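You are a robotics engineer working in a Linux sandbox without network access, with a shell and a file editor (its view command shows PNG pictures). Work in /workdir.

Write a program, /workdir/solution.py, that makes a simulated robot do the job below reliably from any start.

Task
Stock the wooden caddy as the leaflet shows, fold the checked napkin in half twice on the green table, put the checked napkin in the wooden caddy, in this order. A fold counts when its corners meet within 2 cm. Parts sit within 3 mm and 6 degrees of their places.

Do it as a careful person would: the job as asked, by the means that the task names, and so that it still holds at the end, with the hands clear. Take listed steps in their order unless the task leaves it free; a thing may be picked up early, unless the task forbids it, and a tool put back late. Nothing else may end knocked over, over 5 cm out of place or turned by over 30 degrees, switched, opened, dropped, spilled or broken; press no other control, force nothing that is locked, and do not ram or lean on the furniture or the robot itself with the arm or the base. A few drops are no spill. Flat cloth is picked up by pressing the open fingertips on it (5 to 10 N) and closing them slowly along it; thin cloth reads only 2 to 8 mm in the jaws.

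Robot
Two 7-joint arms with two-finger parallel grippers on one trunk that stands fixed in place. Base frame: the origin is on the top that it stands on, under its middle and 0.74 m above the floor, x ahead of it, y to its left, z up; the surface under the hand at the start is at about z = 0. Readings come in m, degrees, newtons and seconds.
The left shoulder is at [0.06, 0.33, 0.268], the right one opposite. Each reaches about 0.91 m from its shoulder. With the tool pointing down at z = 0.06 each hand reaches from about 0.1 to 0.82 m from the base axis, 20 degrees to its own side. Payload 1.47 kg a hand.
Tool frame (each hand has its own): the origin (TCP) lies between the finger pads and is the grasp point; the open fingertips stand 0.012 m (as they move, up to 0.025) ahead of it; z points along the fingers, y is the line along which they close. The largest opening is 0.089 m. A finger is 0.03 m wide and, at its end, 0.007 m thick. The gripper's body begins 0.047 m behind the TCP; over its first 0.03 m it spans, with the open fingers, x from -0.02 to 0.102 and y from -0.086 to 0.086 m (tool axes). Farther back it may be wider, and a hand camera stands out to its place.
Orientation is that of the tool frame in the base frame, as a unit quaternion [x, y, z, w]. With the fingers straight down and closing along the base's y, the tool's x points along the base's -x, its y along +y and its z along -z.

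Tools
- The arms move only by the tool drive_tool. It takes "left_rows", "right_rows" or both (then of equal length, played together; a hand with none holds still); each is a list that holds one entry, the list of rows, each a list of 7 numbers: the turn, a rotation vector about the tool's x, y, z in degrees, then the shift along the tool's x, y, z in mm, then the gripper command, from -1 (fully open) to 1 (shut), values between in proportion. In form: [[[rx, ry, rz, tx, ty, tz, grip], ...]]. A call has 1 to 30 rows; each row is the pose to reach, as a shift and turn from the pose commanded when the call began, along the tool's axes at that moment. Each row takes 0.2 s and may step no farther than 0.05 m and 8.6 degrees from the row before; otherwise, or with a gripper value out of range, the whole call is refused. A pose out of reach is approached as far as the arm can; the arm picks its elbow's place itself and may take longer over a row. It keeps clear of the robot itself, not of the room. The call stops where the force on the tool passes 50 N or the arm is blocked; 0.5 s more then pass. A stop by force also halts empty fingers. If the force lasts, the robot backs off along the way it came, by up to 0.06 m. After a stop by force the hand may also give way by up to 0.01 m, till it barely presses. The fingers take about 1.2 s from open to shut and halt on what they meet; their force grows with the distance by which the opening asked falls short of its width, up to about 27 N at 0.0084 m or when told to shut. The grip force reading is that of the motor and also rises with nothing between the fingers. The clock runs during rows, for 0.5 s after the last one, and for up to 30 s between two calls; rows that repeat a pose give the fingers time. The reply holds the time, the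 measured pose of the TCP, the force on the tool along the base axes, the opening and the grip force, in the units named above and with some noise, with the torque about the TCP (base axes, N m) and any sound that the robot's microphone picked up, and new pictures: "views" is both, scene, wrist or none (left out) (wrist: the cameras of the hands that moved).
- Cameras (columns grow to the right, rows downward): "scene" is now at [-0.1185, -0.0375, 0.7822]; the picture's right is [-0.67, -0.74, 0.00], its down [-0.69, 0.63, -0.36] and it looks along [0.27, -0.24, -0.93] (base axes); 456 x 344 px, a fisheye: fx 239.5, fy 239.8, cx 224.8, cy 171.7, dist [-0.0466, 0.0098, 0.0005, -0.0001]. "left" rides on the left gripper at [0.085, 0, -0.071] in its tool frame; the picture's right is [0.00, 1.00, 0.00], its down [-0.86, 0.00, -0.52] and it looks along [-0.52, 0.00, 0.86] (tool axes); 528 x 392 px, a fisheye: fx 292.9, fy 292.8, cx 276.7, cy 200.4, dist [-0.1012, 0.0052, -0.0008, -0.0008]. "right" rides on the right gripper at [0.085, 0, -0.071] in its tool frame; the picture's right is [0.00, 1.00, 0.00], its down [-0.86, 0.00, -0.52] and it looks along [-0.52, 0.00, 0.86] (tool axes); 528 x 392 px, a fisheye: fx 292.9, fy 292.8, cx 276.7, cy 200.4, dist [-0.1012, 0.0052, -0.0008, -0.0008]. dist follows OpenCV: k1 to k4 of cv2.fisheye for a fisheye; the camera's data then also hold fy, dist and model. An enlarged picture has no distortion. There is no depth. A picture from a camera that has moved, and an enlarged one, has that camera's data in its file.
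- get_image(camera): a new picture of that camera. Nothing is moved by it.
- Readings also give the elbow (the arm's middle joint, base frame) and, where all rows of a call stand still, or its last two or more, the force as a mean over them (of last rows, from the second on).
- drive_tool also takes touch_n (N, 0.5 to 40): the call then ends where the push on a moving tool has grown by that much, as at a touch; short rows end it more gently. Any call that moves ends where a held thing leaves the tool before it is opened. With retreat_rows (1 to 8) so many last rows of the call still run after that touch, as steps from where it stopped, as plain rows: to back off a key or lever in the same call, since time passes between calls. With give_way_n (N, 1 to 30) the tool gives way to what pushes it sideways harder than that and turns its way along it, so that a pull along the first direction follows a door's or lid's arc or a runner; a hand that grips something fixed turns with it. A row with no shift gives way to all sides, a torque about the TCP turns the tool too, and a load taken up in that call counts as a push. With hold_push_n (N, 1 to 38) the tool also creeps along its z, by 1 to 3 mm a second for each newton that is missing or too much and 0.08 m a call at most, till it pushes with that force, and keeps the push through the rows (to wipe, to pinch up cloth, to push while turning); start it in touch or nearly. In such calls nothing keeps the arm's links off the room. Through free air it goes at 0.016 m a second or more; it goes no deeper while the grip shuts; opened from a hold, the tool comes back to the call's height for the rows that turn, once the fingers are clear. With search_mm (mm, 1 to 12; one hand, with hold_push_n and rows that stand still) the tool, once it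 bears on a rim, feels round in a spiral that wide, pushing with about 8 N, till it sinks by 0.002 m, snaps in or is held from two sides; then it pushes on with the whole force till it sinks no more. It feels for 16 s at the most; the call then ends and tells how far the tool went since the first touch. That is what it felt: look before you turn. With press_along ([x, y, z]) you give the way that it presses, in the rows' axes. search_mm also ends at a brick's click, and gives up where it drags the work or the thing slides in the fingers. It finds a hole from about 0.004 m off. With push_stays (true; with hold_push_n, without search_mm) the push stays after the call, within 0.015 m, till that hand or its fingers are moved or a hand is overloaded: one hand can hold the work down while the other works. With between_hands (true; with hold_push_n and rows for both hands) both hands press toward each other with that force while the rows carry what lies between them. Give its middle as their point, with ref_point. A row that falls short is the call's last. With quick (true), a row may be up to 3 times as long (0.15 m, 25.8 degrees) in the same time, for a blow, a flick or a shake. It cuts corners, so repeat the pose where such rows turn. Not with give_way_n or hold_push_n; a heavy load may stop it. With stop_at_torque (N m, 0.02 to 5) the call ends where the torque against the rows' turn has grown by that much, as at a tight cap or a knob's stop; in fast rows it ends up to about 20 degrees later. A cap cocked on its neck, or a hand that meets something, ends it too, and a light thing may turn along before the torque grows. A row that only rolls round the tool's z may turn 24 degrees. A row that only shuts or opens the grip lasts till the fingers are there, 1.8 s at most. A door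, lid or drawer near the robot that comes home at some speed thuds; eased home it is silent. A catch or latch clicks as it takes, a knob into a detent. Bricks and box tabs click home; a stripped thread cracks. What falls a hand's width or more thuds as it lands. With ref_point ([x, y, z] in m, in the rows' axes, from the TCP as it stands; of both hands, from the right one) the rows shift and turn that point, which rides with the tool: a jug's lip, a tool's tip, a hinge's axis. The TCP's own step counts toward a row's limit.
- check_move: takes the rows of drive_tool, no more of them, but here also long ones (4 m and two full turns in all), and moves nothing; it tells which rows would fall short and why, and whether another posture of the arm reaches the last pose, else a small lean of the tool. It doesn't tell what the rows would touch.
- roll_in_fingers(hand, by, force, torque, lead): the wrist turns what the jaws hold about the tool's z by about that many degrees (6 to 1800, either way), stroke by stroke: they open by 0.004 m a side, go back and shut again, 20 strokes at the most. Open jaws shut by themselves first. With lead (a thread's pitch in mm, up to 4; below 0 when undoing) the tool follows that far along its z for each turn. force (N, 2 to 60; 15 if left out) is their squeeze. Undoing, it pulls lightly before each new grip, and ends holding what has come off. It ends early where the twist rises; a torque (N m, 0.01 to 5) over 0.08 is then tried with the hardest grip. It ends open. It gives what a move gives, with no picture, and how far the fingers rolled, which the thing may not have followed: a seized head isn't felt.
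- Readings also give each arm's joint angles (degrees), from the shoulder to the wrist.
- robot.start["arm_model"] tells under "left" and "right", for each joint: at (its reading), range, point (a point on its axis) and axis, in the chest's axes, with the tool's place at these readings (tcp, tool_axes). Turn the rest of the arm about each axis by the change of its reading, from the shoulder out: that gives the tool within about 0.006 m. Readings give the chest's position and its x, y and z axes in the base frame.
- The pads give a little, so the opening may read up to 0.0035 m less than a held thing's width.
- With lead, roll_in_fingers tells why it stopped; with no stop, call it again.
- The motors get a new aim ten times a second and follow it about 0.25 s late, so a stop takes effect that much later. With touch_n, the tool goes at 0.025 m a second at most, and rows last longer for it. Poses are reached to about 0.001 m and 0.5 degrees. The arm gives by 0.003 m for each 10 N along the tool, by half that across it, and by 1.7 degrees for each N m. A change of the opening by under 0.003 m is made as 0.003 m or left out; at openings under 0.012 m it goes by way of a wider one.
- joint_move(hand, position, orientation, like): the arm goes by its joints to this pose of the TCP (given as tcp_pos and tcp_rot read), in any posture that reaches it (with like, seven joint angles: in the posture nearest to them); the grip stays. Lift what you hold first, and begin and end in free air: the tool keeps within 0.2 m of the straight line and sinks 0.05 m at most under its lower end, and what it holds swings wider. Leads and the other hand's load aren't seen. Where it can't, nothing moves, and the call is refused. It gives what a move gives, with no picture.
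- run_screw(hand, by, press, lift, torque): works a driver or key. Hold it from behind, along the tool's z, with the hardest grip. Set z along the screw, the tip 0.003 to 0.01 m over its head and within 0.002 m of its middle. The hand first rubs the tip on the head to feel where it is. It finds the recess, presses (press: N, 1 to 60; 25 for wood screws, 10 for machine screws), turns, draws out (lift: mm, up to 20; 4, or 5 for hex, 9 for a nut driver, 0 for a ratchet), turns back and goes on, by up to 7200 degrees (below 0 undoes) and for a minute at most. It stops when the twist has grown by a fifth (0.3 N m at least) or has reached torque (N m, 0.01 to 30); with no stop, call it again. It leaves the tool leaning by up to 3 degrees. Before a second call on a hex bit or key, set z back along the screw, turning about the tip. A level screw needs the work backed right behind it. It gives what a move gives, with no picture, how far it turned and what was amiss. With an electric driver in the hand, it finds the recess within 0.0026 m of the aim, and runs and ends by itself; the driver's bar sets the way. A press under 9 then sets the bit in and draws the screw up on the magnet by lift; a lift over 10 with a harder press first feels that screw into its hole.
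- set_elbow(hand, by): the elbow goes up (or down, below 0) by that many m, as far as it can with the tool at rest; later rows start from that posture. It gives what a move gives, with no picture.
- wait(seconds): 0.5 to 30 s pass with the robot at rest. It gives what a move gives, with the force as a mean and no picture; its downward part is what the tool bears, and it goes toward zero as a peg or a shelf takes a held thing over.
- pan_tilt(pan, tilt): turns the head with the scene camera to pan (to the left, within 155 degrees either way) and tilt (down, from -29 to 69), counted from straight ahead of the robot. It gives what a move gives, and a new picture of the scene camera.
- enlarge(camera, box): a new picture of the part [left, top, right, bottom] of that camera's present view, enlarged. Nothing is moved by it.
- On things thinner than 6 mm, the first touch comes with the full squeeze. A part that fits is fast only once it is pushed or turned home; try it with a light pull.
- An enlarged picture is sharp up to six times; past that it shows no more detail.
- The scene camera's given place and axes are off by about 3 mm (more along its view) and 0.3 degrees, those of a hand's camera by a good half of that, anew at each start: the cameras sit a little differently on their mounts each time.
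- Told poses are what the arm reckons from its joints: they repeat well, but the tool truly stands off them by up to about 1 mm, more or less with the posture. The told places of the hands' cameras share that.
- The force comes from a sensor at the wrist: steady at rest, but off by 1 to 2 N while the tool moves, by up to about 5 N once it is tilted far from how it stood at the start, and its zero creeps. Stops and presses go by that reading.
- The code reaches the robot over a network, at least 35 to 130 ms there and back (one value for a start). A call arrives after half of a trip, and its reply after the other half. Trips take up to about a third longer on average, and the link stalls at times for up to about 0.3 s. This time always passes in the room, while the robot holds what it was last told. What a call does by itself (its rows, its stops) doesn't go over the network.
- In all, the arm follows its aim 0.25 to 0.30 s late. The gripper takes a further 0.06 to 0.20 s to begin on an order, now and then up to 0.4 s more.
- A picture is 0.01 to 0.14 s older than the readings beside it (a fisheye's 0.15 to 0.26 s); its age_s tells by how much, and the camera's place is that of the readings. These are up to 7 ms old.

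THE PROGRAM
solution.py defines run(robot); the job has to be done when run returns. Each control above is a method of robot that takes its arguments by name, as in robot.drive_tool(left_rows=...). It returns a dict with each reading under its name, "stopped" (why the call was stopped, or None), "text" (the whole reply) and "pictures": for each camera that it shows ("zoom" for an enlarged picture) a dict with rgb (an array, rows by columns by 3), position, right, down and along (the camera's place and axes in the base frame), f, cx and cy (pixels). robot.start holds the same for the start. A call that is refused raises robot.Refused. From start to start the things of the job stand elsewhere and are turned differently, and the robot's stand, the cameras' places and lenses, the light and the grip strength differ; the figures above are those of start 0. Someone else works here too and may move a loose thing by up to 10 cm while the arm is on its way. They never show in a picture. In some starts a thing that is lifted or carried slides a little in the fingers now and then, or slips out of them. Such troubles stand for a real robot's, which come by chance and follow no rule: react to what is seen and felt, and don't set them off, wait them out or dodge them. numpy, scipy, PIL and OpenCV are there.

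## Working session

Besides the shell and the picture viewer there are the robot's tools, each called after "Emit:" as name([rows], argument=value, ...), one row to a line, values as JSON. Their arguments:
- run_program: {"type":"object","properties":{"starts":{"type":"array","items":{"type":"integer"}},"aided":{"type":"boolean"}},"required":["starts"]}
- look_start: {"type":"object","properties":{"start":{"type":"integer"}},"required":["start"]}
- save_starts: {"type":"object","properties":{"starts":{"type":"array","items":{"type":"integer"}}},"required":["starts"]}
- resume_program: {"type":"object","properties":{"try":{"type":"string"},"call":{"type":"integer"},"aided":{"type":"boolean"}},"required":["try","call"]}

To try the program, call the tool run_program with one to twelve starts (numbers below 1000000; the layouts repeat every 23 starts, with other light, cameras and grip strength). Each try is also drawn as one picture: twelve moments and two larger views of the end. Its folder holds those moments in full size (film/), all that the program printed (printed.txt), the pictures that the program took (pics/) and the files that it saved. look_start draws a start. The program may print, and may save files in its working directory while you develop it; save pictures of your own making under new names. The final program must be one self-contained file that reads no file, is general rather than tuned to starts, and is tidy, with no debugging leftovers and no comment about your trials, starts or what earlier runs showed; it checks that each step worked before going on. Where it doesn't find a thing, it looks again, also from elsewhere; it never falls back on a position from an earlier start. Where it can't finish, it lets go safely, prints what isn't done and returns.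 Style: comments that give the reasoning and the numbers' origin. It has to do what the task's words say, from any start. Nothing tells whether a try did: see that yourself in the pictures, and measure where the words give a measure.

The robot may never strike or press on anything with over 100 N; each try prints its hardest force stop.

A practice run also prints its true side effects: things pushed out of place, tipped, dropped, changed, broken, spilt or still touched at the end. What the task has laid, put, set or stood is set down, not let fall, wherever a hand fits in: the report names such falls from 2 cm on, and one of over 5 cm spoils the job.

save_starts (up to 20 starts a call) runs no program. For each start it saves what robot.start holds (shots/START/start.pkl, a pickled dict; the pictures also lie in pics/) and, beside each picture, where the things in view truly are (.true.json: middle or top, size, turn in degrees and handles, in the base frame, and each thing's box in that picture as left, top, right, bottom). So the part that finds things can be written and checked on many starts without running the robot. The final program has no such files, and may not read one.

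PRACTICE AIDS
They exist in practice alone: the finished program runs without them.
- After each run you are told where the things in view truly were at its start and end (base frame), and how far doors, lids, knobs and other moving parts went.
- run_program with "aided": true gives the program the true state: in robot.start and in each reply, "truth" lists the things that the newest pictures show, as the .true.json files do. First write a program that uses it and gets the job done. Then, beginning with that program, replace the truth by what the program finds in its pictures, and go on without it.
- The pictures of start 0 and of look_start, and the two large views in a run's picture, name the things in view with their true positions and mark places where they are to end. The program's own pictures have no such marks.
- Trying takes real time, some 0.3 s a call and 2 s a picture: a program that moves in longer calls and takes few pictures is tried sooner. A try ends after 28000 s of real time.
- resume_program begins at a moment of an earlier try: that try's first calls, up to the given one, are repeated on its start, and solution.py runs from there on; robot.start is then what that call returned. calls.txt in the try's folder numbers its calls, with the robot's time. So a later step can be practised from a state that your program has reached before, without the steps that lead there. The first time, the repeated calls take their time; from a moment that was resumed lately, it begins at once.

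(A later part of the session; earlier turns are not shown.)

Emit:
run_program(starts=[0,24,25,26,27,28], aided=true)

```text
start 0: the program ran to its end; ended at 213 s after 108 calls; force stops 0; side effects: none; picture: runs/023_start0/film.png
truly, at the start (base frame, m): white shaker middle [0.717, -0.297, 0.048], turned 135.0 degrees; black shaker middle [0.674, -0.419, 0.048], turned 135.0 degrees; red sauce bottle middle [0.552, -0.462, 0.055], turned 135.0 degrees; green sauce bottle middle [0.729, -0.364, 0.055], turned 135.0 degrees; orange sauce bottle middle [0.607, -0.407, 0.055], turned 135.0 degrees; ranch bottle middle [0.662, -0.352, 0.055], turned 135.0 degrees; lime juice bottle middle [0.619, -0.474, 0.055], turned 135.0 degrees; checked napkin middle [0.194, 0.027, 0.014], its own corners [[0.247, 0.031, 0.001], [0.231, -0.056, 0.004], [0.12, -0.092, 0.001], [0.168, 0.155, 0.001]], 35% lying open; green table top [0.214, -0.26, 0.0], turned 135.0 degrees; wooden caddy top [0.508, -0.227, 0.006], turned 135.0 degrees; table caddy leaflet middle [0.249, -0.608, 0.133], turned 127.0 degrees; wooden caddy middle [0.486, -0.249, 0.015], turned 135.0 degrees; bottle board middle [0.654, -0.4, 0.004], turned 135.0 degrees
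truly, at the end (base frame, m): white shaker middle [0.478, -0.415, 0.048], turned 134.0 degrees; black shaker middle [0.451, -0.388, 0.048], turned 145.0 degrees; red sauce bottle middle [0.426, -0.309, 0.045], turned -149.0 degrees; green sauce bottle middle [0.392, -0.344, 0.077], turned 142.0 degrees; orange sauce bottle middle [0.371, -0.317, 0.077], turned 135.0 degrees; ranch bottle middle [0.342, -0.288, 0.077], turned 135.0 degrees; lime juice bottle middle [0.315, -0.26, 0.077], turned 135.0 degrees; checked napkin middle [0.194, 0.027, 0.014], its own corners [[0.247, 0.031, 0.001], [0.231, -0.056, 0.004], [0.12, -0.092, 0.001], [0.168, 0.155, 0.001]], 35% lying open; green table top [0.214, -0.26, 0.0], turned 135.0 degrees; wooden caddy top [0.511, -0.218, 0.006], turned 134.0 degrees; wooden caddy middle [0.489, -0.24, 0.015], turned 134.0 degrees; table caddy leaflet middle [0.249, -0.608, 0.133], turned 127.0 degrees; soup bowl middle [0.368, 0.679, 0.194], turned -135.0 degrees; bottle board middle [0.654, -0.4, 0.004], turned 135.0 degrees
stopped: stopped in row 3 (right hand): it sank and bears again, or is held from two sides; the com
['the right tool went since the first touch: [-0.0007, 0.0002, -0.0165]', 'stopped in row 3 (right hand): it sank and bears again, or is held from two sides; the commanded pose is now the measured one']
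white w0.03 f26.7 [0, -1, 1]t1 [0, 0, 1]t1 z26.6 F[-0.6, -1.2, -0.2] search z9.8 [-0.4 -1.1] ([-639, 38], 0.008, 0)
black w0.03 f27.1 [-1, -1, 1]t0 [-1, -1, 2]t0 z26.0 F[-0.2, -0.6, -0.7] search z9.8 [8.1 4.9] ([-593, 45], 0.008, 0)
MOVED 2 wooden caddy [0.004 0.008] 134.0
red s w0.03 f26.4 [0, 0, 0]t0 [0, 0, 0]t0 z29.8 F[-0.9, -0.7, 0.9] search z29.8 [-4.   2.6] ([-520, 83], 0.025, 90)
green w0.03 f26.4 [0, 0, 0]t0 [0, -2, 1]t0 z29.3 F[-0.6, -0.2, 0.8] search z29.4 [-0.4 -5.1] ([-520, 34], 0.03, 0)
orang w0.03 f27.4 [0, 0, 0]t1 [0, -1, 0]t1 z29.8 F[0.4, -0.3, 0.4] search z29.8 [-6.5 -1. ] ([-486, 38], 0.03, 0)
ranch w0.03 f27.1 [1, 0, 0]t1 [0, -1, 0]t1 z29.5 F[-0.4, -0.4, 0.2] search z29.4 [-6.4 -1. ] ([-445, 38], 0.03, 0)
lime  w0.03 f27.2 [-1, 0, 0]t0 [0, -1, 0]t0 z28.9 F[-0.1, -0.2, 0.6] search z29.1 [-6.3 -0.1] ([-407, 39], 0.03, 0)

start 24: the program ran to its end; ended at 141 s after 108 calls; force stops 0; side effects: none; picture: runs/023_start24/film.png
truly, at the start (base frame, m): white shaker middle [0.717, -0.297, 0.048], turned 135.0 degrees; black shaker middle [0.674, -0.419, 0.048], turned 135.0 degrees; red sauce bottle middle [0.552, -0.462, 0.055], turned 135.0 degrees; green sauce bottle middle [0.729, -0.364, 0.055], turned 135.0 degrees; orange sauce bottle middle [0.607, -0.407, 0.055], turned 135.0 degrees; ranch bottle middle [0.662, -0.352, 0.055], turned 135.0 degrees; lime juice bottle middle [0.619, -0.474, 0.055], turned 135.0 degrees; checked napkin middle [0.194, 0.027, 0.014], its own corners [[0.247, 0.031, 0.001], [0.231, -0.055, 0.004], [0.12, -0.092, 0.001], [0.168, 0.155, 0.001]], 35% lying open; green table top [0.214, -0.26, 0.0], turned 135.0 degrees; wooden caddy top [0.508, -0.227, 0.006], turned 135.0 degrees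; table caddy leaflet middle [0.346, -0.633, 0.133], turned 123.0 degrees; wooden caddy middle [0.486, -0.249, 0.015], turned 135.0 degrees; bottle board middle [0.654, -0.399, 0.004], turned 135.0 degrees
truly, at the end (base frame, m): white shaker middle [0.48, -0.426, 0.048], turned 135.0 degrees; black shaker middle [0.45, -0.398, 0.048], turned 135.0 degrees; red sauce bottle middle [0.423, -0.37, 0.055], turned 135.0 degrees; green sauce bottle middle [0.394, -0.342, 0.055], turned 136.0 degrees; orange sauce bottle middle [0.365, -0.314, 0.055], turned 135.0 degrees; ranch bottle middle [0.338, -0.285, 0.055], turned 135.0 degrees; lime juice bottle middle [0.309, -0.257, 0.055], turned 136.0 degrees; checked napkin middle [0.194, 0.027, 0.014], its own corners [[0.247, 0.031, 0.001], [0.231, -0.055, 0.004], [0.12, -0.092, 0.001], [0.168, 0.155, 0.001]], 35% lying open; green table top [0.214, -0.26, 0.0], turned 135.0 degrees; wooden caddy top [0.508, -0.229, 0.006], turned 135.0 degrees; wooden caddy middle [0.486, -0.25, 0.015], turned 135.0 degrees; table caddy leaflet middle [0.346, -0.633, 0.133], turned 123.0 degrees; soup bowl middle [0.368, 0.679, 0.194], turned -135.0 degrees; bottle board middle [0.654, -0.399, 0.004], turned 135.0 degrees
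stopped: stopped in row 3 (right hand): it sank and bears again, or is held from two sides; the com
['the right tool went since the first touch: [-0.0016, 0.0, -0.0162]', 'stopped in row 3 (right hand): it sank and bears again, or is held from two sides; the commanded pose is now the measured one']
white w0.0299 f28.1 [-1, 0, 3]t1 [-1, -1, 3]t0 z25.1 F[-0.8, 0.1, 0.3] search z9.0 [ 1.  -1.1] ([-640, 39], 0.008, 0)
stopped: stopped in row 3 (right hand): it sank and bears again, or is held from two sides; the com
black w0.0299 f27.7 [-1, 0, 1]t0 [-1, 0, 1]t0 z27.5 F[-1.0, 0.1, 0.3] search z9.0 [ 1.6 -2. ] ([-600, 38], 0.008, 0)
stopped: stopped in row 3 (right hand): it sank and bears again, or is held from two sides; the com
red s w0.0299 f27.8 [-1, 0, -1]t0 [-1, 0, 0]t0 z27.7 F[-0.5, -0.2, -0.7] search z8.1 [-1.3 -2.7] ([-561, 37], 0.008, 0)
stopped: stopped in row 3 (right hand): it sank and bears again, or is held from two sides; the com
green w0.0299 f28.2 [0, 0, 0]t0 [-1, -1, 0]t0 z28.9 F[0.3, -0.2, 0.2] search z7.0 [-1.5 -2.5] ([-520, 37], 0.008, 0)
stopped: stopped in row 3 (right hand): it sank and bears again, or is held from two sides; the com
orang w0.0299 f28.1 [-1, -1, 0]t1 [-1, -1, 0]t1 z29.8 F[-0.5, -0.5, 0.7] search z7.7 [ 0.  -3.2] ([-480, 36], 0.008, 0)
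stopped: stopped in row 3 (right hand): it sank and bears again, or is held from two sides; the com
ranch w0.0299 f27.9 [0, 0, -1]t0 [0, 0, 0]t0 z29.4 F[-0.8, -0.9, 0.9] search z8.4 [-0.7 -2.9] ([-440, 37], 0.008, 0)
stopped: stopped in row 3 (right hand): it sank and bears again, or is held from two sides; the com
lime  w0.0299 f27.8 [0, 0, 0]t0 [0, 0, 0]t0 z28.8 F[-0.4, -2.9, 0.1] search z7.5 [-0.9 -3.3] ([-400, 37], 0.008, 0)

start 25: the program ran to its end; ended at 129 s after 107 calls; force stops 0; side effects: none; picture: runs/023_start25/film.png
truly, at the start (base frame, m): white shaker middle [0.717, -0.297, 0.048], turned 135.0 degrees; black shaker middle [0.674, -0.419, 0.048], turned 135.0 degrees; red sauce bottle middle [0.552, -0.462, 0.055], turned 135.0 degrees; green sauce bottle middle [0.729, -0.364, 0.055], turned 135.0 degrees; orange sauce bottle middle [0.607, -0.407, 0.055], turned 135.0 degrees; ranch bottle middle [0.662, -0.352, 0.055], turned 135.0 degrees; lime juice bottle middle [0.619, -0.474, 0.055], turned 135.0 degrees; checked napkin middle [0.194, 0.027, 0.014], its own corners [[0.247, 0.031, 0.001], [0.231, -0.055, 0.004], [0.12, -0.092, 0.001], [0.168, 0.155, 0.001]], 35% lying open; green table top [0.214, -0.26, 0.0], turned 135.0 degrees; wooden caddy top [0.508, -0.227, 0.006], turned 135.0 degrees; table caddy leaflet middle [0.264, -0.628, 0.133], turned 122.0 degrees; wooden caddy middle [0.486, -0.249, 0.015], turned 135.0 degrees; bottle board middle [0.654, -0.399, 0.004], turned 135.0 degrees
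truly, at the end (base frame, m): white shaker middle [0.48, -0.425, 0.048], turned 135.0 degrees; black shaker middle [0.452, -0.397, 0.048], turned 135.0 degrees; red sauce bottle middle [0.423, -0.369, 0.055], turned 135.0 degrees; green sauce bottle middle [0.395, -0.341, 0.055], turned 135.0 degrees; orange sauce bottle middle [0.367, -0.312, 0.055], turned 135.0 degrees; ranch bottle middle [0.337, -0.284, 0.055], turned 136.0 degrees; lime juice bottle middle [0.31, -0.255, 0.055], turned 135.0 degrees; checked napkin middle [0.194, 0.027, 0.014], its own corners [[0.247, 0.031, 0.001], [0.231, -0.055, 0.004], [0.12, -0.092, 0.001], [0.168, 0.155, 0.001]], 35% lying open; green table top [0.214, -0.26, 0.0], turned 135.0 degrees; wooden caddy top [0.508, -0.227, 0.006], turned 135.0 degrees; wooden caddy middle [0.486, -0.249, 0.015], turned 135.0 degrees; table caddy leaflet middle [0.264, -0.628, 0.133], turned 122.0 degrees; soup bowl middle [0.368, 0.679, 0.194], turned -135.0 degrees; bottle board middle [0.654, -0.399, 0.004], turned 135.0 degrees
stopped: stopped in row 3 (right hand): it sank and bears again, or is held from two sides; the com
['the right tool went since the first touch: [-0.0008, -0.0011, -0.0207]', 'stopped in row 3 (right hand): it sank and bears again, or is held from two sides; the commanded pose is now the measured one']
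white w0.03 f27.6 [1, 0, -1]t0 [0, 0, -1]t0 z29.2 F[-0.2, -2.1, -0.2] search z8.9 [-0.3 -1.5] ([-640, 39], 0.008, 0)
stopped: stopped in row 3 (right hand): it sank and bears again, or is held from two sides; the com
black w0.03 f27.9 [-1, 0, 1]t0 [-1, 0, 0]t0 z27.5 F[0.1, -0.1, -0.5] search z8.9 [ 2.1 -1.2] ([-600, 38], 0.008, 0)
stopped: stopped in row 3 (right hand): it sank and bears again, or is held from two sides; the com
red s w0.03 f27.9 [0, 0, -1]t1 [-1, 1, 0]t1 z28.8 F[-0.5, -0.5, 0.5] search z7.8 [-0.  -1.1] ([-560, 38], 0.008, 0)
stopped: stopped in row 3 (right hand): it sank and bears again, or is held from two sides; the com
green w0.03 f28.1 [-1, 0, 0]t1 [0, 0, -1]t1 z29.3 F[-0.2, 0.4, -1.1] search z7.7 [-0.1 -1.9] ([-520, 38], 0.008, 0)
orang w0.03 f27.9 [-1, 0, 1]t0 [0, 0, 0]t0 z7.0 F[-1.5, -1.0, 1.7] ([-480, 39], 0.008, 0)
stopped: stopped in row 3 (right hand): it sank and bears again, or is held from two sides; the com
ranch w0.03 f27.7 [0, 0, -1]t0 [1, 0, -1]t0 z29.0 F[0.0, 0.0, -0.9] search z8.5 [-0.5 -2. ] ([-439, 37], 0.008, 0)
stopped: stopped in row 3 (right hand): it sank and bears again, or is held from two sides; the com
lime  w0.03 f28.2 [1, 0, 0]t0 [1, 0, 0]t0 z29.9 F[-0.6, -0.4, 0.1] search z8.0 [-1.2 -1.5] ([-400, 39], 0.008, 0)

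start 26: the program ran to its end; ended at 157 s after 108 calls; force stops 0; side effects: none; picture: runs/023_start26/film.png
truly, at the start (base frame, m): white shaker middle [0.717, -0.297, 0.048], turned 135.0 degrees; black shaker middle [0.674, -0.419, 0.048], turned 135.0 degrees; red sauce bottle middle [0.552, -0.462, 0.055], turned 135.0 degrees; green sauce bottle middle [0.729, -0.364, 0.055], turned 135.0 degrees; orange sauce bottle middle [0.607, -0.407, 0.055], turned 135.0 degrees; ranch bottle middle [0.662, -0.352, 0.055], turned 135.0 degrees; lime juice bottle middle [0.619, -0.474, 0.055], turned 135.0 degrees; checked napkin middle [0.194, 0.027, 0.014], its own corners [[0.247, 0.031, 0.001], [0.231, -0.055, 0.004], [0.12, -0.092, 0.001], [0.168, 0.155, 0.001]], 35% lying open; green table top [0.214, -0.26, 0.0], turned 135.0 degrees; wooden caddy top [0.508, -0.227, 0.006], turned 135.0 degrees; table caddy leaflet middle [0.335, -0.607, 0.133], turned 139.0 degrees; wooden caddy middle [0.486, -0.249, 0.015], turned 135.0 degrees; bottle board middle [0.654, -0.399, 0.004], turned 135.0 degrees
truly, at the end (base frame, m): white shaker middle [0.479, -0.428, 0.048], turned 136.0 degrees; black shaker middle [0.45, -0.4, 0.048], turned 135.0 degrees; red sauce bottle middle [0.423, -0.372, 0.055], turned 136.0 degrees; green sauce bottle middle [0.395, -0.343, 0.055], turned 135.0 degrees; orange sauce bottle middle [0.366, -0.315, 0.055], turned 135.0 degrees; ranch bottle middle [0.339, -0.286, 0.055], turned 135.0 degrees; lime juice bottle middle [0.31, -0.258, 0.055], turned 134.0 degrees; checked napkin middle [0.194, 0.027, 0.014], its own corners [[0.247, 0.031, 0.001], [0.231, -0.055, 0.004], [0.12, -0.092, 0.001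], [0.168, 0.155, 0.001]], 35% lying open; green table top [0.214, -0.26, 0.0], turned 135.0 degrees; wooden caddy top [0.509, -0.231, 0.006], turned 134.0 degrees; wooden caddy middle [0.487, -0.253, 0.015], turned 134.0 degrees; table caddy leaflet middle [0.335, -0.607, 0.133], turned 139.0 degrees; soup bowl middle [0.368, 0.679, 0.194], turned -135.0 degrees; bottle board middle [0.654, -0.399, 0.004], turned 135.0 degrees
stopped: stopped in row 3 (right hand): it sank and bears again, or is held from two sides; the com
['the right tool went since the first touch: [-0.0015, -0.0037, 0.0]', 'stopped in row 3 (right hand): it sank and bears again, or is held from two sides; the commanded pose is now the measured one']
white w0.03 f28.2 [0, 0, 0]t0 [1, -1, 0]t0 z27.6 F[0.1, -0.7, 0.3] search z9.1 [-2.  -4.6] ([-641, 36], 0.008, 0)
MOVED 1 wooden caddy [-0.004 -0.002] 134.0
stopped: stopped in row 3 (right hand): it sank and bears again, or is held from two sides; the com
black w0.03 f27.9 [-1, 0, 0]t0 [0, 0, 0]t0 z29.4 F[0.2, -0.2, 0.6] search z9.2 [-0.1 -5.1] ([-601, 35], 0.008, 0)
stopped: stopped in row 3 (right hand): it sank and bears again, or is held from two sides; the com
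red s w0.03 f28.0 [1, 0, 0]t1 [0, 0, -1]t1 z30.6 F[-0.6, -0.2, 1.0] search z8.5 [-2.5 -2.9] ([-562, 36], 0.008, 0)
stopped: stopped in row 3 (right hand): it sank and bears again, or is held from two sides; the com
green w0.03 f28.3 [0, -1, 0]t1 [0, 0, 0]t1 z29.4 F[-0.4, 0.1, 0.8] search z7.4 [-1.8 -3.2] ([-522, 37], 0.008, 0)
stopped: stopped in row 3 (right hand): it sank and bears again, or is held from two sides; the com
orang w0.03 f27.6 [1, 0, -1]t1 [0, 0, -1]t1 z30.8 F[-0.6, -0.2, 0.6] search z8.4 [-2.  -3.5] ([-482, 36], 0.008, 0)
stopped: stopped in row 3 (right hand): it sank and bears again, or is held from two sides; the com
ranch w0.03 f27.7 [-1, 0, 1]t1 [-1, 0, 0]t1 z28.9 F[0.0, -0.3, 0.5] search z7.0 [-2.1 -2.1] ([-442, 37], 0.008, 0)
stopped: stopped in row 3 (right hand): it sank and bears again, or is held from two sides; the com
lime  w0.03 f27.7 [-1, 0, 0]t0 [0, 0, 0]t0 z29.4 F[-0.5, -0.1, 0.8] search z7.6 [-0.6 -2.2] ([-402, 37], 0.008, 0)

start 27: the program ran to its end; ended at 136 s after 103 calls; force stops 0; side effects: none; picture: runs/023_start27/film.png
truly, at the start (base frame, m): white shaker middle [0.717, -0.297, 0.048], turned 135.0 degrees; black shaker middle [0.674, -0.419, 0.048], turned 135.0 degrees; red sauce bottle middle [0.552, -0.462, 0.055], turned 135.0 degrees; green sauce bottle middle [0.729, -0.364, 0.055], turned 135.0 degrees; orange sauce bottle middle [0.607, -0.407, 0.055], turned 135.0 degrees; ranch bottle middle [0.662, -0.352, 0.055], turned 135.0 degrees; lime juice bottle middle [0.619, -0.474, 0.055], turned 135.0 degrees; checked napkin middle [0.194, 0.027, 0.014], its own corners [[0.247, 0.031, 0.001], [0.231, -0.055, 0.004], [0.12, -0.092, 0.001], [0.168, 0.155, 0.001]], 35% lying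 open; green table top [0.214, -0.26, 0.0], turned 135.0 degrees; wooden caddy top [0.508, -0.227, 0.006], turned 135.0 degrees; wooden caddy middle [0.486, -0.249, 0.015], turned 135.0 degrees; table caddy leaflet middle [0.186, -0.633, 0.133], turned 132.0 degrees; bottle board middle [0.654, -0.399, 0.004], turned 135.0 degrees
truly, at the end (base frame, m): black shaker middle [0.452, -0.398, 0.048], turned 136.0 degrees; red sauce bottle middle [0.423, -0.37, 0.055], turned 135.0 degrees; green sauce bottle middle [0.395, -0.341, 0.055], turned 137.0 degrees; orange sauce bottle middle [0.609, -0.411, 0.055], turned 138.0 degrees; ranch bottle middle [0.339, -0.284, 0.055], turned 135.0 degrees; lime juice bottle middle [0.311, -0.256, 0.055], turned 136.0 degrees; checked napkin middle [0.194, 0.027, 0.014], its own corners [[0.247, 0.031, 0.001], [0.231, -0.055, 0.004], [0.12, -0.092, 0.001], [0.168, 0.155, 0.001]], 35% lying open; green table top [0.214, -0.26, 0.0], turned 135.0 degrees; wooden caddy top [0.51, -0.229, 0.006], turned 135.0 degrees; wooden caddy middle [0.488, -0.251, 0.015], turned 135.0 degrees; soup bowl middle [0.368, 0.679, 0.194], turned -135.0 degrees; table caddy leaflet middle [0.186, -0.633, 0.133], turned 132.0 degrees; bottle board middle [0.654, -0.399, 0.004], turned 135.0 degrees
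stopped: stopped in row 3 (right hand): it sank and bears again, or is held from two sides; the com
['the right tool went since the first touch: [-0.0023, 0.0005, -0.0172]', 'stopped in row 3 (right hand): it sank and bears again, or is held from two sides; the commanded pose is now the measured one']
white w0.03 f27.7 [-1, 0, 2]t1 [-1, 0, 2]t1 z26.2 F[-1.5, 0.3, 0.6] search z8.8 [ 1.5 -2. ] ([-639, 38], 0.008, 0)
stopped: stopped in row 3 (right hand): it sank and bears again, or is held from two sides; the com
black w0.03 f28.3 [0, 0, -1]t0 [-1, 0, -2]t0 z28.4 F[0.0, -0.9, -0.5] search z8.5 [-0.6 -1.8] ([-601, 38], 0.008, 0)
stopped: stopped in row 3 (right hand): it sank and bears again, or is held from two sides; the com
red s w0.03 f27.9 [0, 0, 0]t1 [0, 1, -1]t0 z28.9 F[-0.8, -1.3, 0.7] search z8.0 [-0.7 -1.9] ([-561, 37], 0.008, 0)
stopped: stopped in row 3 (right hand): it sank and bears again, or is held from two sides; the com
green w0.03 f27.8 [-1, 0, 2]t0 [0, 0, 1]t0 z29.2 F[-0.8, -0.6, 1.2] search z7.1 [-1.5 -2. ] ([-522, 38], 0.008, 0)
stopped: stopped in row 3 (right hand): the held thing left the tool; the commanded pose is now the
orang w0.03 f28.1 [-5, -1, -110]t0 [-242, 101, -28]t0 lost []
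stopped: stopped in row 3 (right hand): it sank and bears again, or is held from two sides; the com
ranch w0.03 f28.1 [0, 1, 2]t0 [0, 1, 0]t0 z27.8 F[-0.9, -1.1, -0.1] search z6.9 [-0.5 -1.3] ([-441, 39], 0.008, 0)
stopped: stopped in row 3 (right hand): it sank and bears again, or is held from two sides; the com
lime  w0.03 f27.6 [0, -1, -1]t1 [0, 0, -2]t1 z30.3 F[0.1, -1.5, 0.2] search z9.1 [-1.5 -1.3] ([-401, 39], 0.008, 0)

start 28: the program ran to its end; ended at 139 s after 106 calls; force stops 0; side effects: none; picture: runs/023_start28/film.png
truly, at the start (base frame, m): white shaker middle [0.717, -0.297, 0.048], turned 135.0 degrees; black shaker middle [0.674, -0.419, 0.048], turned 135.0 degrees; red sauce bottle middle [0.552, -0.462, 0.055], turned 135.0 degrees; green sauce bottle middle [0.729, -0.364, 0.055], turned 135.0 degrees; orange sauce bottle middle [0.607, -0.407, 0.055], turned 135.0 degrees; ranch bottle middle [0.662, -0.352, 0.055], turned 135.0 degrees; lime juice bottle middle [0.619, -0.474, 0.055], turned 135.0 degrees; checked napkin middle [0.194, 0.027, 0.014], its own corners [[0.247, 0.031, 0.001], [0.231, -0.055, 0.004], [0.12, -0.092, 0.001], [0.168, 0.155, 0.001]], 35% lying open; green table top [0.214, -0.26, 0.0], turned 135.0 degrees; wooden caddy top [0.508, -0.227, 0.006], turned 135.0 degrees; table caddy leaflet middle [0.249, -0.62, 0.133], turned 119.0 degrees; wooden caddy middle [0.486, -0.249, 0.015], turned 135.0 degrees; bottle board middle [0.654, -0.399, 0.004], turned 135.0 degrees
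truly, at the end (base frame, m): white shaker middle [0.481, -0.426, 0.048], turned 135.0 degrees; black shaker middle [0.453, -0.398, 0.048], turned 137.0 degrees; red sauce bottle middle [0.424, -0.37, 0.055], turned 135.0 degrees; green sauce bottle middle [0.397, -0.342, 0.055], turned 135.0 degrees; orange sauce bottle middle [0.368, -0.314, 0.055], turned 137.0 degrees; ranch bottle middle [0.34, -0.285, 0.055], turned 135.0 degrees; lime juice bottle middle [0.311, -0.256, 0.055], turned 135.0 degrees; checked napkin middle [0.194, 0.027, 0.014], its own corners [[0.247, 0.031, 0.001], [0.231, -0.055, 0.004], [0.12, -0.092, 0.001], [0.168, 0.155, 0.001]], 35% lying open; green table top [0.214, -0.26, 0.0], turned 135.0 degrees; wooden caddy top [0.51, -0.228, 0.006], turned 135.0 degrees; wooden caddy middle [0.488, -0.25, 0.015], turned 135.0 degrees; table caddy leaflet middle [0.249, -0.62, 0.133], turned 119.0 degrees; soup bowl middle [0.368, 0.679, 0.194], turned -135.0 degrees; bottle board middle [0.654, -0.399, 0.004], turned 135.0 degrees
stopped: stopped in row 3 (right hand): it sank and bears again, or is held from two sides; the com
['the right tool went since the first touch: [-0.0025, -0.0004, -0.0185]', 'stopped in row 3 (right hand): it sank and bears again, or is held from two sides; the commanded pose is now the measured one']
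white w0.03 f25.7 [0, 0, 2]t0 [0, 0, 1]t0 z27.8 F[-1.0, 0.1, 0.0] search z9.1 [ 0.5 -2.1] ([-639, 38], 0.008, 0)
black w0.03 f25.9 [-1, 0, 0]t0 [-1, 0, 0]t0 z9.2 F[-1.5, -0.3, 0.7] ([-600, 39], 0.008, 0)
stopped: stopped in row 3 (right hand): it sank and bears again, or is held from two sides; the com
red s w0.03 f25.9 [0, 0, 0]t1 [0, 0, 0]t1 z27.8 F[-1.0, -0.2, 0.2] search z7.8 [ 0.4 -1.4] ([-559, 37], 0.008, 0)
stopped: stopped in row 3 (right hand): it sank and bears again, or is held from two sides; the com
green w0.03 f25.8 [-1, 0, 1]t1 [-1, -1, 1]t1 z28.1 F[-0.3, 0.3, 0.4] search z6.6 [-0.2 -1.3] ([-520, 38], 0.008, 0)
stopped: stopped in row 3 (right hand): it sank and bears again, or is held from two sides; the com
orang w0.03 f25.8 [-1, 0, 0]t0 [-1, 0, 0]t0 z28.6 F[-0.2, 0.4, -0.9] search z7.4 [ 0.5 -1. ] ([-481, 38], 0.008, 0)
ranch w0.03 f26.3 [0, 0, 0]t0 [0, -1, 1]t0 z7.4 F[-1.6, -0.6, 1.2] ([-439, 39], 0.008, 0)
stopped: stopped in row 3 (right hand): it sank and bears again, or is held from two sides; the com
lime  w0.03 f25.9 [0, 0, -1]t0 [0, 0, -1]t0 z28.2 F[-0.6, -0.7, -0.1] search z8.2 [-1.9 -0.8] ([-401, 39], 0.008, 0)
```

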